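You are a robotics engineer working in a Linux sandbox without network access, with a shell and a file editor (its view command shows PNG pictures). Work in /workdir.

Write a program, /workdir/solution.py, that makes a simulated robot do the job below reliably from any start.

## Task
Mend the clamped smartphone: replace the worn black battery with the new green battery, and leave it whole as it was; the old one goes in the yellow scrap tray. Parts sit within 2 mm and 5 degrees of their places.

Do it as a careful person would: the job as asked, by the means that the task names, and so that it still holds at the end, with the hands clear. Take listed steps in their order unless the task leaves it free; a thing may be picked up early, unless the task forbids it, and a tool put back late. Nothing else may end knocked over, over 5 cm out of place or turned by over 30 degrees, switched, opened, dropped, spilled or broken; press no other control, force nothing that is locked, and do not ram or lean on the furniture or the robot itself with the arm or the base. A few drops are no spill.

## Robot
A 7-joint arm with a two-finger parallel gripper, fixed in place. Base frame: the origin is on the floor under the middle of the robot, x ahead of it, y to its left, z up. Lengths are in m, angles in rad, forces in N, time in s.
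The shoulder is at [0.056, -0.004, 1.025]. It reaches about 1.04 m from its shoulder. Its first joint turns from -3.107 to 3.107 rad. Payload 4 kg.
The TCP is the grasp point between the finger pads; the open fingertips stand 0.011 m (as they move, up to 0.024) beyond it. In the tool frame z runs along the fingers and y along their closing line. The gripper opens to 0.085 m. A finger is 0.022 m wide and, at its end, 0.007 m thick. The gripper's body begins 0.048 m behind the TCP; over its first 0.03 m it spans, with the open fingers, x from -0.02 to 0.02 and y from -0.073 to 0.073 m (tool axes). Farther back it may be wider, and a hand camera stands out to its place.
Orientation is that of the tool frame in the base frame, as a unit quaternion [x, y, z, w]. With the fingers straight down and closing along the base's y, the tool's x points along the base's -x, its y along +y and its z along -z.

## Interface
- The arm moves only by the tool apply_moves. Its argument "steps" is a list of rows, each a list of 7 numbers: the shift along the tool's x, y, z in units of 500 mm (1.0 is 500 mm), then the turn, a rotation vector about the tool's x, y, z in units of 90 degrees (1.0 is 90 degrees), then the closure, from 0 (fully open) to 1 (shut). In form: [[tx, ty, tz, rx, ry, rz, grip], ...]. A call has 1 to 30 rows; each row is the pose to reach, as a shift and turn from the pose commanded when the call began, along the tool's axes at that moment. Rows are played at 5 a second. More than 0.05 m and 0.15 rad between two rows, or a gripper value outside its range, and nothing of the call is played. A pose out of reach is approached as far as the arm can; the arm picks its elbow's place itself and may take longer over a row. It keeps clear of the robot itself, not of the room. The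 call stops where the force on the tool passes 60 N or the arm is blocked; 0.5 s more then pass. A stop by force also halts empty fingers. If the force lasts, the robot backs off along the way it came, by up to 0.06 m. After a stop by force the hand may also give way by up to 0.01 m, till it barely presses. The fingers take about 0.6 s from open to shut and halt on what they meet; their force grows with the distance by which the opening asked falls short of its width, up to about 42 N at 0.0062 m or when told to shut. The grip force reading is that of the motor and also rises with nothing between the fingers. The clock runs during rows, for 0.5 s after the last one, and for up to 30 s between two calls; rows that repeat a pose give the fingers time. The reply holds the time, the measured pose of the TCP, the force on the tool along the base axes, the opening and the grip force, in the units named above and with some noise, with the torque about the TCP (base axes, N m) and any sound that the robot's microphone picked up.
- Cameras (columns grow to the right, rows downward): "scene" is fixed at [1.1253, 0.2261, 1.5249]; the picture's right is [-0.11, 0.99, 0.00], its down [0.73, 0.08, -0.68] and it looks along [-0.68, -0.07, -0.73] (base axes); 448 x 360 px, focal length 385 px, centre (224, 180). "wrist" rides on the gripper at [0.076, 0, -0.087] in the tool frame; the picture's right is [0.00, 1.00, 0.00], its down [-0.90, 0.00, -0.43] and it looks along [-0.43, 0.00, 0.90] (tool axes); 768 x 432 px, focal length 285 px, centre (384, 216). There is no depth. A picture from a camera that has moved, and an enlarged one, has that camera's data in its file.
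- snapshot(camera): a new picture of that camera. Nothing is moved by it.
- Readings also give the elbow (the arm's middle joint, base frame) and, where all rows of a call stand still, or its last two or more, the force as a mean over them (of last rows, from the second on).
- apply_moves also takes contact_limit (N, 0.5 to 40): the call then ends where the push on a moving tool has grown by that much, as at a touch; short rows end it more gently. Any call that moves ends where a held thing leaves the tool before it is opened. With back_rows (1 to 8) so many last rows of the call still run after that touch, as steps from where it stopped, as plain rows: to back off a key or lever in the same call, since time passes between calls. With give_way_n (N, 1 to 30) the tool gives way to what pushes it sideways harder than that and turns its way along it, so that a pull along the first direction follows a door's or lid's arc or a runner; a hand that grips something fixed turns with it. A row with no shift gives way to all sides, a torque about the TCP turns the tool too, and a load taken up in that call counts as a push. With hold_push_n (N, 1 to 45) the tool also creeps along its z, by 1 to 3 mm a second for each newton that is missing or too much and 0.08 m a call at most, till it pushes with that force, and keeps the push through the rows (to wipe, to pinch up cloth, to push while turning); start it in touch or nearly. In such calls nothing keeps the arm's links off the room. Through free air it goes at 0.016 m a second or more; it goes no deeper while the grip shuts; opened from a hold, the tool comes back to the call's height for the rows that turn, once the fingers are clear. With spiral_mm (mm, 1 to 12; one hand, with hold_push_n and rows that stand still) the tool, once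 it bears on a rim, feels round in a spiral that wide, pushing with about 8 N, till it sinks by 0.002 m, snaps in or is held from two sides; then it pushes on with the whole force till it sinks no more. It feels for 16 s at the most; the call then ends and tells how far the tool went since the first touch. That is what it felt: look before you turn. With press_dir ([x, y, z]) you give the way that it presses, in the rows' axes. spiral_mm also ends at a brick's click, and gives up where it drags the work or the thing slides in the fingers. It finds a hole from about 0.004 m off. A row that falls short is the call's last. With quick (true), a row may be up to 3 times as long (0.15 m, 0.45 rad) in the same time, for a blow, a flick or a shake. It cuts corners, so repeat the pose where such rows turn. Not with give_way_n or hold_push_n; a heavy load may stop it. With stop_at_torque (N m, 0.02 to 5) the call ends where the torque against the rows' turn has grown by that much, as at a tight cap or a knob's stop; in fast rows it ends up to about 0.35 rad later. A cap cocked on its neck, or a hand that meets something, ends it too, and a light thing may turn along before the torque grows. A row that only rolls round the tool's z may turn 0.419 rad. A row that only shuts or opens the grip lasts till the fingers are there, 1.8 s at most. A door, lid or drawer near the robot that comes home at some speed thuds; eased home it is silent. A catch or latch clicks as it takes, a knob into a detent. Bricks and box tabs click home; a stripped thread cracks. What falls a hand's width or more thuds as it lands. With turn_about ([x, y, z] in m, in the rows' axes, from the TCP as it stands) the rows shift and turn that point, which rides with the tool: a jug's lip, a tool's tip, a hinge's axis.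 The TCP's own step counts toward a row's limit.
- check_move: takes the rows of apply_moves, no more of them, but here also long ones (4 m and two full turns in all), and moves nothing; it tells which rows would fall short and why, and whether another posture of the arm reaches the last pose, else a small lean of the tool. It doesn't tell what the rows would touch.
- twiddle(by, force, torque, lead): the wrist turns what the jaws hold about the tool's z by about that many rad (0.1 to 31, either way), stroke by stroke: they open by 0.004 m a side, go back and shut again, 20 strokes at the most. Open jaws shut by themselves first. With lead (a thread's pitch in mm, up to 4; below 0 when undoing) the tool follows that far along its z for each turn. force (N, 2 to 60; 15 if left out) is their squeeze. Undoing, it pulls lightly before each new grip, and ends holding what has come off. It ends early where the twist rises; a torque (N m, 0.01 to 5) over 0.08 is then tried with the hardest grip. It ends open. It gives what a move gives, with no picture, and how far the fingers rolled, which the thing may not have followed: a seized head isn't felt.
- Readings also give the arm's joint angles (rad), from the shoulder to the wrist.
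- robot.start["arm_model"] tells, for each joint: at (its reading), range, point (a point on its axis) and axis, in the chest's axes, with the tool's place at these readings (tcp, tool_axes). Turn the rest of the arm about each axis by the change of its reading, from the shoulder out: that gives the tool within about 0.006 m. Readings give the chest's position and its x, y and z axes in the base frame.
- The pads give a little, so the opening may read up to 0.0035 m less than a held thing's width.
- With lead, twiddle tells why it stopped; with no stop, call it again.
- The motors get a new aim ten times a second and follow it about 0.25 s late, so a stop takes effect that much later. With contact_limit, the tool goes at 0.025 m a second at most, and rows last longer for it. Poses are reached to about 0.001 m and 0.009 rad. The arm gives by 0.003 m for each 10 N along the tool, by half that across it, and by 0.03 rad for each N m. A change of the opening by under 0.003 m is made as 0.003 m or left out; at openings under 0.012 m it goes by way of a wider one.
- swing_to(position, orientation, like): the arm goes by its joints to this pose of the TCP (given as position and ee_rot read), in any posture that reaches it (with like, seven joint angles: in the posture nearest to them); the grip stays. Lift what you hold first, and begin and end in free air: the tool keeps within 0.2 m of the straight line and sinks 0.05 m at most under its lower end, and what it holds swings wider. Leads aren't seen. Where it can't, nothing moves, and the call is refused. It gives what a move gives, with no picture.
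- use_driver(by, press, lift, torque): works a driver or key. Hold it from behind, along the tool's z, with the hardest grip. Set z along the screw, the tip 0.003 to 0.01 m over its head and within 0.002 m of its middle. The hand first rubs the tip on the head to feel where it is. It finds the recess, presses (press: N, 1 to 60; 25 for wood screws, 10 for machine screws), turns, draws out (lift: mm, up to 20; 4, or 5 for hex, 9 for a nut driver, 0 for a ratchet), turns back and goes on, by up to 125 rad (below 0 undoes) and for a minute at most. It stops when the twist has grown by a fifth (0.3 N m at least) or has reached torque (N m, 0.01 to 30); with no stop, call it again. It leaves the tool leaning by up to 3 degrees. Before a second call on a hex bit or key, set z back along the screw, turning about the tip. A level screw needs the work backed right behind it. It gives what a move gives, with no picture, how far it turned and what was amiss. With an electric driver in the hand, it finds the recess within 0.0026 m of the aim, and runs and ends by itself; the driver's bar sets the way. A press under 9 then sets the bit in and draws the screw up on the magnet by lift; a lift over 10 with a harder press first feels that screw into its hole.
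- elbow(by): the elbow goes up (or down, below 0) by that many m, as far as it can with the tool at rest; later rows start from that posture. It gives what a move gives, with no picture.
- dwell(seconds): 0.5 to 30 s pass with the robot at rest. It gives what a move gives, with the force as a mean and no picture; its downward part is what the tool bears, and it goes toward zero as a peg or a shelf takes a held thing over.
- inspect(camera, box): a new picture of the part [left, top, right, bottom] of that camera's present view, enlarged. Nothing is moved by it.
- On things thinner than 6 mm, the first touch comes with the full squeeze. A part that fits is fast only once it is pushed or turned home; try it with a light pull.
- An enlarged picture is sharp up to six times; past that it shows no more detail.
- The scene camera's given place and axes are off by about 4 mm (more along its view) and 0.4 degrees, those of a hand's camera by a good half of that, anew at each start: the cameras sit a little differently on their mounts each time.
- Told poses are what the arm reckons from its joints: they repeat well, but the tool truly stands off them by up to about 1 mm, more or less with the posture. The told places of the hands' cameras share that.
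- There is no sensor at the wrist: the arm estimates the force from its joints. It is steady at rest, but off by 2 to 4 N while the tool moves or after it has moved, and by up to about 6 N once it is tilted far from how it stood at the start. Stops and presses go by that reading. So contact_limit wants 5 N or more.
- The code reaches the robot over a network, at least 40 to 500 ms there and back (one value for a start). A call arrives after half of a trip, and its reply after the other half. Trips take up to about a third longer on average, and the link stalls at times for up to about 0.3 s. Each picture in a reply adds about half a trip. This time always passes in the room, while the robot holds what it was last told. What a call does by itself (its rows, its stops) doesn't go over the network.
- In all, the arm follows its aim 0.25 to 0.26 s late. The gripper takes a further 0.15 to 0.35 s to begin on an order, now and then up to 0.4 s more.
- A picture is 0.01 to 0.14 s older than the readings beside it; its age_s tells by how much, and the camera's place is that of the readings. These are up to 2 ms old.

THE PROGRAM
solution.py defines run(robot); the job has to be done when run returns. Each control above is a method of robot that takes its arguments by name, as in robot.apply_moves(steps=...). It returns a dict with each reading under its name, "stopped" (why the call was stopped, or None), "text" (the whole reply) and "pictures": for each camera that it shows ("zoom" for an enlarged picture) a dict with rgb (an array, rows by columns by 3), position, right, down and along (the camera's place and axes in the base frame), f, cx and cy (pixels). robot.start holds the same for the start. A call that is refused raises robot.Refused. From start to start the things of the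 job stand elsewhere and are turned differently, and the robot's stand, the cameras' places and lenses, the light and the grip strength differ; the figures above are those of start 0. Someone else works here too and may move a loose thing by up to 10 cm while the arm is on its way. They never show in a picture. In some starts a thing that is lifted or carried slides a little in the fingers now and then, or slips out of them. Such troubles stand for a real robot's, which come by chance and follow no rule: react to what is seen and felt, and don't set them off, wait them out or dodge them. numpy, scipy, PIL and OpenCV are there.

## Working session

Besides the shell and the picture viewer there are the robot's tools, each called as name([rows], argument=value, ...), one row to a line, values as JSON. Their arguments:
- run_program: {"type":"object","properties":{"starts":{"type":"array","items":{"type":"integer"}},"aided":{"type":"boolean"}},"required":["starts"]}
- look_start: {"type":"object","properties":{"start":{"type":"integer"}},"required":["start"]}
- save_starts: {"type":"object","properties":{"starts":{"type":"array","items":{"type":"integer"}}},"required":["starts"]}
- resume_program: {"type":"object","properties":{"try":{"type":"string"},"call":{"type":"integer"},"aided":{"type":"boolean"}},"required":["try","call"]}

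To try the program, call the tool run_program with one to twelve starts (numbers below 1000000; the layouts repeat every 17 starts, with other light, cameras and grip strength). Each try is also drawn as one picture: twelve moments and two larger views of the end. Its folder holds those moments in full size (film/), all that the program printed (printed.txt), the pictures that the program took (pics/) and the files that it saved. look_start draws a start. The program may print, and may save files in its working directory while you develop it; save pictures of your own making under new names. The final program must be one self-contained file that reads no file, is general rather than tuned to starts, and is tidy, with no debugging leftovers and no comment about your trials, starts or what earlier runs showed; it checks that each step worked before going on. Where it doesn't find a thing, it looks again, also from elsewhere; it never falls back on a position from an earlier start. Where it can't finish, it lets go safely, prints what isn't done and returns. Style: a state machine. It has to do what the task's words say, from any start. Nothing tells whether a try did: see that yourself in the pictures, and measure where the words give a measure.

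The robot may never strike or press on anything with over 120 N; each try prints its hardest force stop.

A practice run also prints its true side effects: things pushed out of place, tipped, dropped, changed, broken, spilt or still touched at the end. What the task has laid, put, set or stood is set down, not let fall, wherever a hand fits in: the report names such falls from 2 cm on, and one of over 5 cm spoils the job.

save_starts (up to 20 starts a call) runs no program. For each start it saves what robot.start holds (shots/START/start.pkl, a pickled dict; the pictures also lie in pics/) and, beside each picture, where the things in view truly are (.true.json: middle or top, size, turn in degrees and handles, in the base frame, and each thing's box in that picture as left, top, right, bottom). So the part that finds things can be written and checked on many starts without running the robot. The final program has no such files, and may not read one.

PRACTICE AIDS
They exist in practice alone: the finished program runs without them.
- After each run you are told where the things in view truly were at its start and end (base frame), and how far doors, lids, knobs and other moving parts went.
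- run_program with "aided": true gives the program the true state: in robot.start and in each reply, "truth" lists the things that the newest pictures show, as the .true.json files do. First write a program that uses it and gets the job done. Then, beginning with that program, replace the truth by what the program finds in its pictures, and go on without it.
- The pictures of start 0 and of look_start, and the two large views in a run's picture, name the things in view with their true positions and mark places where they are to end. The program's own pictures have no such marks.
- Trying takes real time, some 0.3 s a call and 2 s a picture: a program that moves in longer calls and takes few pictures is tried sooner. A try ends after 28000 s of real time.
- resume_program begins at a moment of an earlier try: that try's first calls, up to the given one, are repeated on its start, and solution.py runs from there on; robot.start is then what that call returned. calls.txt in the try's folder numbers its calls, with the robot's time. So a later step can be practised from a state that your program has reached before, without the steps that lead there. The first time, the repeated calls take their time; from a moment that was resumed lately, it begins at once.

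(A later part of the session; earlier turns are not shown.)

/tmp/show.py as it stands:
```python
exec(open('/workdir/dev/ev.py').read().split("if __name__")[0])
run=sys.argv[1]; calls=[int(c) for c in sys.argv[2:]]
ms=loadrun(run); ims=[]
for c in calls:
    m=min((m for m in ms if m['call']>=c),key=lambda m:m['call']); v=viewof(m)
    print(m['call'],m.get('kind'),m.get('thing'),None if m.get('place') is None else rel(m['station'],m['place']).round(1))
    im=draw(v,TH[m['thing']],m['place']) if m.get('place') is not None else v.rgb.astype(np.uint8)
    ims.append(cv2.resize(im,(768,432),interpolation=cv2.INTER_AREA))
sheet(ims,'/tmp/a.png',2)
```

run_program(starts=[3,4,8,10,15,11], aided=true)

```text
start 3: the program ran to its end; ended at 595 s after 500 calls; force stops 0; side effects: none; picture: runs/028_start3/film.png
truly, at the start (base frame, m): new green battery middle [0.451, 0.349, 0.768], turned -64.0 degrees; phone back cover middle [0.35, 0.477, 0.797], turned -45.0 degrees; yellow scrap tray top [0.545, 0.285, 0.766], turned -47.0 degrees; scrap tray middle [0.545, 0.285, 0.772], turned -47.0 degrees; phone leaflet middle [0.696, 0.134, 0.829], turned -45.0 degrees; screen cloth middle [0.814, 0.316, 0.761], its own corners [[0.706, 0.314, 0.761], [0.813, 0.212, 0.761], [0.917, 0.316, 0.761], [0.81, 0.418, 0.761]], 100% lying open
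truly, at the end (base frame, m): phone back cover middle [0.35, 0.477, 0.797], turned -45.0 degrees; worn black battery middle [0.548, 0.289, 0.768], turned -47.0 degrees; yellow scrap tray top [0.545, 0.285, 0.766], turned -47.0 degrees; scrap tray middle [0.545, 0.285, 0.772], turned -47.0 degrees; phone leaflet middle [0.696, 0.134, 0.829], turned -45.0 degrees; screen cloth middle [0.814, 0.316, 0.761], its own corners [[0.706, 0.314, 0.761], [0.813, 0.212, 0.761], [0.917, 0.316, 0.761], [0.81, 0.418, 0.761]], 100% lying open; water bottle middle [0.901, 0.202, 0.846], turned -45.0 degrees; UV lamp drawer middle [0.803, 0.57, 0.78], slid to 0.0 (shut 0.0, open 0.165); UV curing lamp middle [0.827, 0.594, 0.812], turned -45.0 degrees
truly, parts that move: tester charge key slides from 0 (shut) to 1 (open) mm: -0 at the start, -0 to -0 on the way, -0 at the end; battery tester switch turns from -14 (shut) to 14 (open) degrees: -14 at the start, -14 to -14 on the way, -14 at the end; tester contact lid turns from 0 (shut) to 105 (open) degrees: -0 at the start, -0 to -0 on the way, -0 at the end; warming plate switch turns from -14 (shut) to 14 (open) degrees: -14 at the start, -14 to -14 on the way, -14 at the end; warming plate dial turns from 0 (shut) to 180 (open) degrees: 0 at the start, 0 to 0 on the way, 0 at the end; UV lamp drawer slides from 0 (shut) to 165 (open) mm: 0 at the start, 0 to 0 on the way, 0 at the end
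coil plate: it slipped out of the fingers
coil plate: it slipped out of the fingers
connector: it slipped out of the fingers
worn battery: it slipped out of the fingers
connector: it slipped out of the fingers
coil plate: it slipped out of the fingers
Done: the new battery is in, the phone is whole, the worn battery is in the scrap tray.

start 4: the program ran to its end; ended at 1015 s after 542 calls; force stops 0; side effects: none; picture: runs/028_start4/film.png
truly, at the start (base frame, m): new green battery middle [0.491, 0.295, 0.769], turned -45.0 degrees; phone back cover middle [0.385, 0.442, 0.797], turned -45.0 degrees; yellow scrap tray top [0.566, 0.235, 0.766], turned -46.0 degrees; white phone middle [0.385, 0.683, 0.764], turned 45.0 degrees; scrap tray middle [0.566, 0.235, 0.772], turned -46.0 degrees
truly, at the end (base frame, m): new green battery middle [0.491, 0.295, 0.769], turned -45.0 degrees; battery connector middle [0.403, 0.52, 0.764], turned -74.0 degrees; charging coil plate middle [0.271, 0.535, 0.779], turned -97.0 degrees; phone back cover middle [0.251, 0.562, 0.773], turned -135.0 degrees; worn black battery middle [0.397, 0.43, 0.788], turned -45.0 degrees; yellow scrap tray top [0.566, 0.235, 0.766], turned -46.0 degrees; white phone middle [0.385, 0.683, 0.764], turned 45.0 degrees; charger lead plug middle [0.313, 0.811, 0.763], turned 45.0 degrees; charger lead middle [0.395, 0.798, 0.762]; warming plate dial middle [0.481, 0.778, 0.797], turned to 0.0 degrees (shut 0.0, open 180.0); warming plate switch middle [0.524, 0.744, 0.797], turned to -14.0 degrees (shut -14.0, open 14.0); red phone middle [0.18, 0.887, 0.764], turned 45.0 degrees; screen warming plate middle [0.53, 0.856, 0.806], turned -45.0 degrees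; alcohol refill bottle cap middle [0.321, 1.022, 0.892], turned -45.0 degrees; touch stylus middle [0.221, 0.942, 0.765], turned -38.0 degrees; desk charger middle [0.371, 0.958, 0.774], turned -45.0 degrees
truly, parts that move: battery tester switch turns from -14 (shut) to 14 (open) degrees: -14 at the start, -14 to -14 on the way, -14 at the end; warming plate switch turns from -14 (shut) to 14 (open) degrees: -14 at the start, -14 to -14 on the way, -14 at the end; warming plate dial turns from 0 (shut) to 180 (open) degrees: 0 at the start, 0 to 0 on the way, 0 at the end; tester contact lid turns from 0 (shut) to 105 (open) degrees: -0 at the start, -0 to -0 on the way, -0 at the end; tester charge key slides from 0 (shut) to 1 (open) mm: -0 at the start, -0 to -0 on the way, -0 at the end; UV lamp start key slides from 0 (shut) to 1 (open) mm: -0 at the start, -0 to -0 on the way, -0 at the end; UV lamp drawer slides from 0 (shut) to 165 (open) mm: 0 at the start, 0 to 0 on the way, 0 at the end
coil plate: it slipped out of the fingers
connector: it slipped out of the fingers
connector: no sight of the connector
connector: no sight of the connector
connector: no sight of the connector
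connector: no sight of the connector
connector: no sight of the connector
connector: no sight of the connector
connector: no sight of the connector
connector: no sight of the connector
connector: no sight of the connector
connector: no sight of the connector
connector: no sight of the connector
Not done: the connector is not taken off and laid aside.
Not done: the worn battery is not put in the scrap tray.
Not done: the new battery is not pressed home in the phone.
Not done: the connector is not pressed home in the phone.
Not done: the coil plate is not pressed home in the phone.
Not done: the back cover is not pressed home in the phone.

start 8: the program ran to its end; ended at 645 s after 527 calls; force stops 0; side effects: none; picture: runs/028_start8/film.png
truly, at the start (base frame, m): new green battery middle [0.615, 0.258, 0.764], turned -44.0 degrees; phone back cover middle [0.527, 0.371, 0.797], turned -45.0 degrees; yellow scrap tray top [0.698, 0.163, 0.766], turned -48.0 degrees
truly, at the end (base frame, m): new green battery middle [0.539, 0.359, 0.788], turned -45.0 degrees; battery connector middle [0.454, 0.459, 0.764], turned 110.0 degrees; charging coil plate middle [0.402, 0.449, 0.781], turned -92.0 degrees; phone back cover middle [0.393, 0.492, 0.773], turned -135.0 degrees; worn black battery middle [0.698, 0.163, 0.768], turned -48.0 degrees; yellow scrap tray top [0.698, 0.163, 0.766], turned -48.0 degrees; white phone middle [0.527, 0.612, 0.764], turned 45.0 degrees; charger lead middle [0.537, 0.727, 0.762]; warming plate dial middle [0.622, 0.707, 0.797], turned to 0.0 degrees (shut 0.0, open 180.0); warming plate switch middle [0.666, 0.673, 0.797], turned to -14.0 degrees (shut -14.0, open 14.0); tester charge key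 middle [0.763, 0.535, 0.786], slid to -0.0 (shut 0.0, open 0.001); battery tester switch middle [0.79, 0.507, 0.786], turned to -14.0 degrees (shut -14.0, open 14.0)
truly, parts that move: tester charge key slides from 0 (shut) to 1 (open) mm: -0 at the start, -0 to -0 on the way, -0 at the end; battery tester switch turns from -14 (shut) to 14 (open) degrees: -14 at the start, -14 to -14 on the way, -14 at the end; warming plate switch turns from -14 (shut) to 14 (open) degrees: -14 at the start, -14 to -14 on the way, -14 at the end; UV lamp drawer slides from 0 (shut) to 165 (open) mm: 0 at the start, 0 to 0 on the way, 0 at the end; UV lamp start key slides from 0 (shut) to 1 (open) mm: -0 at the start, -0 to -0 on the way, -0 at the end; warming plate dial turns from 0 (shut) to 180 (open) degrees: 0 at the start, 0 to 0 on the way, 0 at the end
coil plate: it slipped out of the fingers
coil plate: it slipped out of the fingers
connector: it slipped out of the fingers
connector: the fingers find no room round it
connector: the fingers find no room round it
connector: the fingers find no room round it
connector: the fingers find no room round it
connector: the fingers find no room round it
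connector: the fingers find no room round it
connector: the fingers find no room round it
connector: the fingers find no room round it
connector: the fingers find no room round it
connector: the fingers find no room round it
connector: the fingers find no room round it
connector: the fingers find no room round it
Not done: the connector is not pressed home in the phone.
Not done: the coil plate is not pressed home in the phone.
Not done: the back cover is not pressed home in the phone.
Not done: the worn battery is not put in the scrap tray.

start 10: the program ran to its end; ended at 838 s after 702 calls; force stops 0; side effects: none; picture: runs/028_start10/film.png
truly, at the start (base frame, m): new green battery middle [0.544, 0.313, 0.769], turned -48.0 degrees; phone back cover middle [0.456, 0.442, 0.797], turned -45.0 degrees; yellow scrap tray top [0.646, 0.248, 0.766], turned -43.0 degrees
truly, at the end (base frame, m): phone back cover middle [0.456, 0.442, 0.797], turned -45.0 degrees; worn black battery middle [0.646, 0.249, 0.768], turned -43.0 degrees; yellow scrap tray top [0.646, 0.248, 0.766], turned -43.0 degrees; scrap tray middle [0.646, 0.248, 0.772], turned -43.0 degrees; phone leaflet middle [0.803, 0.099, 0.829], turned -45.0 degrees; screen cloth middle [0.92, 0.28, 0.761], its own corners [[0.812, 0.278, 0.761], [0.919, 0.177, 0.761], [1.023, 0.281, 0.761], [0.916, 0.383, 0.761]], 100% lying open; water bottle cap middle [1.008, 0.167, 0.927], turned -45.0 degrees; water bottle middle [1.008, 0.167, 0.846], turned -45.0 degrees; UV lamp drawer middle [0.909, 0.535, 0.78], slid to 0.0 (shut 0.0, open 0.165); UV curing lamp middle [0.933, 0.559, 0.812], turned -45.0 degrees
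truly, parts that move: tester charge key slides from 0 (shut) to 1 (open) mm: -0 at the start, -0 to -0 on the way, -0 at the end; battery tester switch turns from -14 (shut) to 14 (open) degrees: -14 at the start, -14 to -14 on the way, -14 at the end; warming plate switch turns from -14 (shut) to 14 (open) degrees: -14 at the start, -14 to -14 on the way, -14 at the end; tester contact lid turns from 0 (shut) to 105 (open) degrees: -0 at the start, -0 to -0 on the way, -0 at the end; UV lamp drawer slides from 0 (shut) to 165 (open) mm: 0 at the start, 0 to 0 on the way, 0 at the end; UV lamp start key slides from 0 (shut) to 1 (open) mm: -0 at the start, -0 to -0 on the way, -0 at the end
coil plate: it slipped out of the fingers
coil plate: it slipped out of the fingers
connector: it slipped out of the fingers
connector: it slipped out of the fingers
connector: it slipped out of the fingers
connector: it slipped out of the fingers
coil plate: it slipped out of the fingers
coil plate: it slipped out of the fingers
Done: the new battery is in, the phone is whole, the worn battery is in the scrap tray.

start 15: the program ran to its end; ended at 878 s after 600 calls; force stops 0; side effects: none; picture: runs/028_start15/film.png
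truly, at the start (base frame, m): new green battery middle [0.653, 0.352, 0.768], turned -54.0 degrees; phone back cover middle [0.562, 0.478, 0.797], turned -45.0 degrees; yellow scrap tray top [0.736, 0.273, 0.766], turned -39.0 degrees
truly, at the end (base frame, m): new green battery middle [0.575, 0.466, 0.788], turned -45.0 degrees; battery connector middle [0.54, 0.636, 0.764], turned -40.0 degrees; charging coil plate middle [0.352, 0.639, 0.77], turned -135.0 degrees; phone back cover middle [0.426, 0.6, 0.773], turned -135.0 degrees; worn black battery middle [0.736, 0.273, 0.768], turned -39.0 degrees; yellow scrap tray top [0.736, 0.273, 0.766], turned -39.0 degrees; white phone middle [0.562, 0.718, 0.764], turned 45.0 degrees; warming plate dial middle [0.657, 0.814, 0.797], turned to 0.0 degrees (shut 0.0, open 180.0); charger lead middle [0.572, 0.833, 0.762]; warming plate switch middle [0.701, 0.779, 0.797], turned to -14.0 degrees (shut -14.0, open 14.0); tester charge key middle [0.798, 0.642, 0.786], slid to -0.0 (shut 0.0, open 0.001); battery tester switch middle [0.825, 0.613, 0.786], turned to -14.0 degrees (shut -14.0, open 14.0); screen warming plate middle [0.707, 0.891, 0.806], turned -45.0 degrees; scrap tray middle [0.736, 0.273, 0.772], turned -39.0 degrees; tester contact lid middle [0.87, 0.736, 0.834], turned to -0.0 degrees (shut 0.0, open 105.0); battery tester middle [0.859, 0.725, 0.799], turned -45.0 degrees
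truly, parts that move: tester charge key slides from 0 (shut) to 1 (open) mm: -0 at the start, -0 to -0 on the way, -0 at the end; battery tester switch turns from -14 (shut) to 14 (open) degrees: -14 at the start, -14 to -14 on the way, -14 at the end; UV lamp drawer slides from 0 (shut) to 165 (open) mm: 0 at the start, 0 to 0 on the way, 0 at the end; tester contact lid turns from 0 (shut) to 105 (open) degrees: -0 at the start, -0 to -0 on the way, -0 at the end; warming plate dial turns from 0 (shut) to 180 (open) degrees: 0 at the start, 0 to 0 on the way, 0 at the end; warming plate switch turns from -14 (shut) to 14 (open) degrees: -14 at the start, -14 to -14 on the way, -14 at the end
coil plate: it slipped out of the fingers
coil plate: it slipped out of the fingers
connector: it slipped out of the fingers
connector: it slipped out of the fingers
connector: the fingers did not close on it
connector: the fingers find no room round it
connector: the fingers find no room round it
connector: the fingers find no room round it
connector: the fingers find no room round it
connector: the fingers find no room round it
connector: the fingers find no room round it
Not done: the connector is not pressed home in the phone.
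Not done: the coil plate is not pressed home in the phone.
Not done: the back cover is not pressed home in the phone.
Not done: the worn battery is not put in the scrap tray.

start 11: the program ran to its end; ended at 1450 s after 739 calls; force stops 0; side effects: none; picture: runs/028_start11/film.png
truly, at the start (base frame, m): new green battery middle [0.51, 0.291, 0.764], turned -49.0 degrees; phone back cover middle [0.421, 0.407, 0.797], turned -45.0 degrees; yellow scrap tray top [0.588, 0.202, 0.766], turned -45.0 degrees
truly, at the end (base frame, m): new green battery middle [0.433, 0.395, 0.788], turned -45.0 degrees; battery connector middle [0.332, 0.469, 0.772], turned 37.0 degrees; charging coil plate middle [0.219, 0.558, 0.772], turned -125.0 degrees; phone back cover middle [0.286, 0.527, 0.773], turned -135.0 degrees; worn black battery middle [0.588, 0.204, 0.768], turned -45.0 degrees; yellow scrap tray top [0.588, 0.202, 0.766], turned -45.0 degrees; white phone middle [0.42, 0.647, 0.764], turned 45.0 degrees; warming plate switch middle [0.559, 0.708, 0.797], turned to -14.0 degrees (shut -14.0, open 14.0); charger lead middle [0.431, 0.763, 0.762]; tester charge key middle [0.657, 0.571, 0.786], slid to -0.0 (shut 0.0, open 0.001); battery tester switch middle [0.684, 0.543, 0.786], turned to -14.0 degrees (shut -14.0, open 14.0); scrap tray middle [0.588, 0.202, 0.772], turned -45.0 degrees
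truly, parts that move: battery tester switch turns from -14 (shut) to 14 (open) degrees: -14 at the start, -14 to -14 on the way, -14 at the end; warming plate switch turns from -14 (shut) to 14 (open) degrees: -14 at the start, -14 to -14 on the way, -14 at the end; warming plate dial turns from 0 (shut) to 180 (open) degrees: 0 at the start, 0 to 0 on the way, 0 at the end; tester charge key slides from 0 (shut) to 1 (open) mm: -0 at the start, -0 to -0 on the way, -0 at the end; tester contact lid turns from 0 (shut) to 105 (open) degrees: -0 at the start, -0 to -0 on the way, -0 at the end; UV lamp drawer slides from 0 (shut) to 165 (open) mm: 0 at the start, 0 to 0 on the way, 0 at the end; UV lamp start key slides from 0 (shut) to 1 (open) mm: -0 at the start, -0 to -0 on the way, -0 at the end; ultrasonic bath lid turns from 0 (shut) to 105 (open) degrees: -0 at the start, -0 to -0 on the way, -0 at the end
coil plate: it slipped out of the fingers
connector: it slipped out of the fingers
connector: the fingers did not close on it
connector: it slipped out of the fingers
connector: no sight of the connector
connector: no sight of the connector
connector: no sight of the connector
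connector: no sight of the connector
connector: no sight of the connector
connector: no sight of the connector
connector: no sight of the connector
connector: no sight of the connector
connector: no sight of the connector
connector: no sight of the connector
connector: no sight of the connector
Not done: the connector is not pressed home in the phone.
Not done: the coil plate is not pressed home in the phone.
Not done: the back cover is not pressed home in the phone.
Not done: the worn battery is not put in the scrap tray.
```

```bash
cd /workdir; for s in 4 8 15 11; do echo "## $s"; grep -A2000 "DROP conn" runs/028_start$s/trace.txt | grep "DROP\|TRUE battery c\|TRUE charg\|measured conn\|  plan\|  push\|== locate conn\|did not" | uniq | cut -c1-110| awk 'NR<=26' | grep -v "measured connector None" ; done
```

```text
## 4
## DROP connector (-39.1 27.5 41.7 | 0.4 -2.9 -8.0)
== locate connector t=168.7 call=136
      TRUE battery connector (-42.3 67.5 -0.1 | 0.0 -0.0 -29.0) tilt 180
== locate connector t=251.7 call=175
== locate connector t=333.8 call=214
== locate connector t=402.3 call=247
== locate connector t=502.8 call=298
== locate connector t=576.7 call=331
== locate connector t=665.3 call=376
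## 8
## DROP connector (-93.3 25.2 41.0 | -0.3 6.7 -1.2)
== locate connector t=195.0 call=176
      TRUE battery connector (-113.8 10.6 -0.4 | 0.0 0.0 155.1) tilt 0
  measured connector (-113.4 10.5 -0.0 | -0.0 0.0 -25.1)
  plan ('(121.0 -18.0 22.1 | 0.0 -0.0 1.0)', 43.75, np.float64(51.75), np.float64(3.72)) 0.3s
  plan ('(163.9 -58.6 29.1 | -0.0 -0.0 -0.0)', 43.75, np.float64(51.75), np.float64(4.39)) 0.3s
== locate connector t=345.6 call=310
  measured connector (-113.7 10.4 -0.1 | -0.1 0.1 -25.1)
  plan None 3.3s
  push None
== locate connector t=361.3 call=317
  measured connector (-113.5 10.5 -0.1 | -0.0 0.0 -25.1)
  plan None 3.0s
  push None
== locate connector t=386.5 call=336
  measured connector (-113.5 10.4 -0.0 | -0.0 0.1 -25.1)
  plan None 2.7s
  push None
== locate connector t=411.5 call=355
  measured connector (-113.5 10.4 -0.2 | -0.1 0.1 -25.1)
  plan None 2.7s
  push None
== locate connector t=436.1 call=374
  measured connector (-113.4 10.4 -0.0 | -0.0 0.1 -25.1)
  plan None 2.8s
  push None
## 15
## DROP connector (-41.0 0.0 41.7 | 0.3 -2.0 -1.4)
== locate connector t=285.9 call=265
      TRUE battery connector (-42.8 1.0 28.2 | 0.0 -0.0 -0.9) tilt 8
  measured connector (-43.2 1.5 29.8 | 8.1 0.1 -1.0)
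  plan ('(-46.2 -2.0 54.5 | 8.1 -0.1 -0.9)', 24, np.float64(32.0), np.float64(4.03)) 1.9s
      TRUE battery connector (-42.8 1.0 34.2 | 0.0 -0.0 -0.9) tilt 8
## DROP connector (-50.1 0.3 38.9 | 1.2 3.5 0.3)
== locate connector t=312.1 call=288
      TRUE battery connector (-47.8 0.3 28.2 | 0.0 -0.0 -2.9) tilt 8
  measured connector (-47.9 0.3 29.7 | 7.7 0.1 -3.0)
  plan ('(-51.0 -2.9 54.4 | 7.7 -0.2 -2.9)', 24, np.float64(32.0), np.float64(4.05)) 1.2s
      TRUE battery connector (-47.8 0.3 35.2 | 0.0 -0.0 -2.9) tilt 7
      TRUE battery connector (-120.6 0.9 27.2 | 0.0 -0.0 0.1) tilt 0
== locate connector t=338.7 call=311
      TRUE battery connector (-120.6 -0.5 0.2 | 0.0 -0.0 0.1) tilt 0
  measured connector (-121.3 -0.3 -0.1 | -0.0 0.1 -0.3)
  plan ('(174.2 -26.0 25.4 | -5.2 0.4 -8.9)', 43.75, np.float64(51.75), np.float64(3.63)) 0.9s
  plan ('(165.0 -59.0 29.3 | -0.0 -0.0 -0.1)', 43.75, np.float64(51.75), np.float64(4.4)) 0.3s
== locate connector t=477.4 call=443
  measured connector (-121.4 -0.1 -0.1 | -0.0 0.1 -0.3)
  plan ('(-124.4 -0.1 24.6 | -0.0 -0.0 -0.3)', 24, np.float64(32.0), np.float64(4.3)) 0.5s
!! MISHAP the fingers did not close on it
== locate connector t=491.9 call=456
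      TRUE battery connector (-124.9 68.8 0.2 | 0.0 -0.0 6.1) tilt 0
  measured connector (-124.6 68.8 -0.1 | -0.1 0.1 5.7)
## 11
## DROP connector (-80.3 4.2 41.7 | -3.2 -3.4 3.2)
== locate connector t=201.3 call=131
      TRUE battery connector (-82.7 5.2 22.9 | 0.0 -0.0 15.0) tilt 2
  measured connector (-83.3 4.8 24.0 | -0.0 -0.1 15.6)
  plan ('(-86.2 4.0 48.7 | 0.0 -0.0 15.6)', 24, np.float64(32.0), np.float64(4.3)) 0.5s
!! MISHAP the fingers did not close on it
== locate connector t=229.2 call=150
      TRUE battery connector (-92.6 10.9 11.9 | 0.0 -0.0 0.0) tilt 59
  measured connector (-90.7 10.5 18.5 | -0.2 -59.6 0.2)
  plan None 9.6s
  plan ('(-95.0 16.4 36.3 | -0.0 -0.0 -13.3)', 24, np.float64(38.09195412734654), np.float64(3.45)) 2.9s
  push ('(-87.9 -10.8 48.6 | -0.0 -0.0 -180.0)', 0, np.float64(3.33), array([-0. ,  7.5,  0. ]))
== locate connector t=281.4 call=177
      TRUE battery connector (-93.3 14.4 11.9 | 0.0 -0.0 0.0) tilt 56
  measured connector (-91.3 14.3 18.0 | -0.2 -55.8 0.0)
  plan ('(-94.8 14.3 37.8 | -0.0 -0.0 -13.6)', 24, np.float64(38.09195412734654), np.float64(3.57)) 7.4s
      TRUE battery connector (-94.0 13.7 15.9 | 0.0 -0.0 -5.0) tilt 56
      TRUE battery connector (-122.2 -0.4 26.9 | 0.0 -0.0 -1.0) tilt 33
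== locate connector t=340.2 call=210
      TRUE battery connector (-119.4 1.0 -0.1 | 0.0 -0.0 -2.0) tilt 0
  measured connector (-119.7 1.3 -0.2 | -0.1 0.1 -1.8)
  plan ('(123.2 -17.0 22.4 | -0.0 -0.0 -3.6)', 43.75, np.float64(51.75), np.float64(3.72)) 0.2s
  plan ('(165.3 -59.5 29.2 | -0.0 -0.0 -0.1)', 43.75, np.float64(51.75), np.float64(4.39)) 0.2s
  plan ('(164.7 -58.8 29.1 | -0.0 -0.0 -0.0)', 43.75, np.float64(51.75), np.float64(4.39)) 0.2s
== locate connector t=575.9 call=375
  measured connector (-119.7 1.4 -0.1 | -0.0 0.1 -1.8)
```

```bash
cd /workdir; sed -n '/t=477.4/,/t=5[12][0-9]\./p' runs/028_start15/trace.txt | grep -v " fit " | cut -c1-170 | head -40; echo; sed -n '/t=575.9/,$p' runs/028_start11/trace.txt | grep  "DROP\|TRUE\|MISH\|measured" | head; python /tmp/show.py 028_start8 314 >/dev/null; cp /tmp/a.png /tmp/b.png;  python /tmp/show.py 028_start15 446 460
```

```text
== advance new battery t=477.4 call=443
== locate connector t=477.4 call=443
    mv (-120.4 -50.0 95.2 | 0.3 -0.2 -0.1) e [0.6 0.2 0.1] F [-1 -1  0] w 85.2 gf 0
    mv (-121.7 -0.6 94.4 | 0.0 -0.0 -0.1) e [-0.3 -0.2 -0.4] F [-1  1  0] w 85.2 gf 0
  measured connector (-121.4 -0.1 -0.1 | -0.0 0.1 -0.3)
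== grasp connector t=482.5 call=449
  plan ('(-124.4 -0.1 24.6 | -0.0 -0.0 -0.3)', 24, np.float64(32.0), np.float64(4.3)) 0.5s
    mv (-124.3 0.0 80.5 | 0.1 0.0 -0.6) e [0.1 0.1 0.5] F [0 0 0] w 32.0 gf 0
    mv (-124.3 0.2 38.3 | 0.0 -0.1 -0.6) e [ 0.1  0.2 -0.2] F [-1 -1 -1] w 32.0 gf 0
    mv (-124.4 0.2 38.7 | 0.1 0.0 -0.6) e [-0.1  0.2  0.2] F [-1 -1 -1] w 32.0 gf 0
    mv (-124.6 -0.0 24.5 | 0.0 -0.0 -0.6) e [-0.3  0.1  0. ] F [-1  0  1] w 32.0 gf 0
  lowered gap 0.02
    mv (-124.6 -0.0 24.5 | -0.0 0.0 -0.1) e [-0.3  0.1  0. ] F [0 0 0] w 22.0 gf 0
    mv (-124.6 -0.0 24.5 | -0.0 0.0 -0.1) e [-0.3  0.1  0. ] F [0 0 0] w 16.0 gf 0
!! MISHAP the fingers did not close on it
== recover connector t=490.6 call=455
    mv (-124.7 0.2 55.2 | 0.1 0.0 -0.1) e [-0.3  0.2  0.5] F [-1  0 -1] w 16.0 gf 0
== locate connector t=491.9 call=456
    mv (-124.7 0.0 95.3 | 0.1 0.0 0.0) e [-0.2  0.1  0.2] F [-1  1  0] w 16.0 gf 0
    mv (-121.4 -50.3 95.1 | 0.0 -0.1 -0.1) e [-0.  -0.1  0.1] F [0 0 0] w 84.8 gf 0
    mv (-121.2 -0.3 95.0 | -0.1 -0.1 -0.1) e [ 0.1 -0.2 -0. ] F [-1 -1  0] w 84.8 gf 0
  measured connector None
    mv (-120.1 -7.5 149.8 | 0.0 -0.1 -0.1) e [ 0.1 -0.4 -0.2] F [ 0  0 -1] w 84.8 gf 0
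      TRUE battery connector (-124.9 68.8 0.2 | 0.0 -0.0 6.1) tilt 0
    mv (-121.8 5.8 94.9 | 0.0 -0.1 -0.1) e [ 0.2  0.5 -0.1] F [-1  0  1] w 84.8 gf 0
    mv (-115.4 9.9 94.7 | -0.1 -0.0 -0.1) e [ 0.1 -0.5 -0.3] F [-1  0  1] w 84.8 gf 0
  measured connector (-124.6 68.8 -0.1 | -0.1 0.1 5.7)
    mv (-182.5 -60.4 96.2 | 0.2 -0.2 -0.1) e [-0.2 -0.4  0.8] F [-1 -1  0] w 84.8 gf 0
    mv (-181.8 -9.4 95.2 | -0.1 0.3 -0.2) e [0.2 0.3 0.1] F [-1 -1  0] w 84.8 gf 0
  measured back cover (-182.2 -10.1 -0.3 | 0.2 -0.0 -89.7)
== grasp connector t=508.9 call=477
  plan None 3.5s
== nudge connector t=508.9 call=477
  plan None 3.1s
  plan None 2.9s
  plan None 8.7s
  plan None 6.9s
  plan None 4.3s
  plan None 3.7s
  push ('(-118.4 5.8 11.2 | -0.0 -0.0 -174.3)', 84, np.float64(-0.12), array([-0.7,  7.5,  0. ]))

  measured connector (-119.7 1.4 -0.1 | -0.0 0.1 -1.8)
      TRUE battery connector (-119.4 1.0 5.9 | 0.0 -0.0 -2.0) tilt 0
## DROP connector (-96.6 -4.3 42.1 | 2.6 -5.7 -1.2)
!! MISHAP it slipped out of the fingers
      TRUE battery connector (-106.7 -18.8 -0.1 | 0.0 -0.0 82.0) tilt 143
  measured connector None
  measured connector None
!! MISHAP no sight of the connector
  measured connector None
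  measured connector None
448 measure connector [-121.4   -0.1   -0.1   -0.     0.1   -0.3]
462 measure connector None
```

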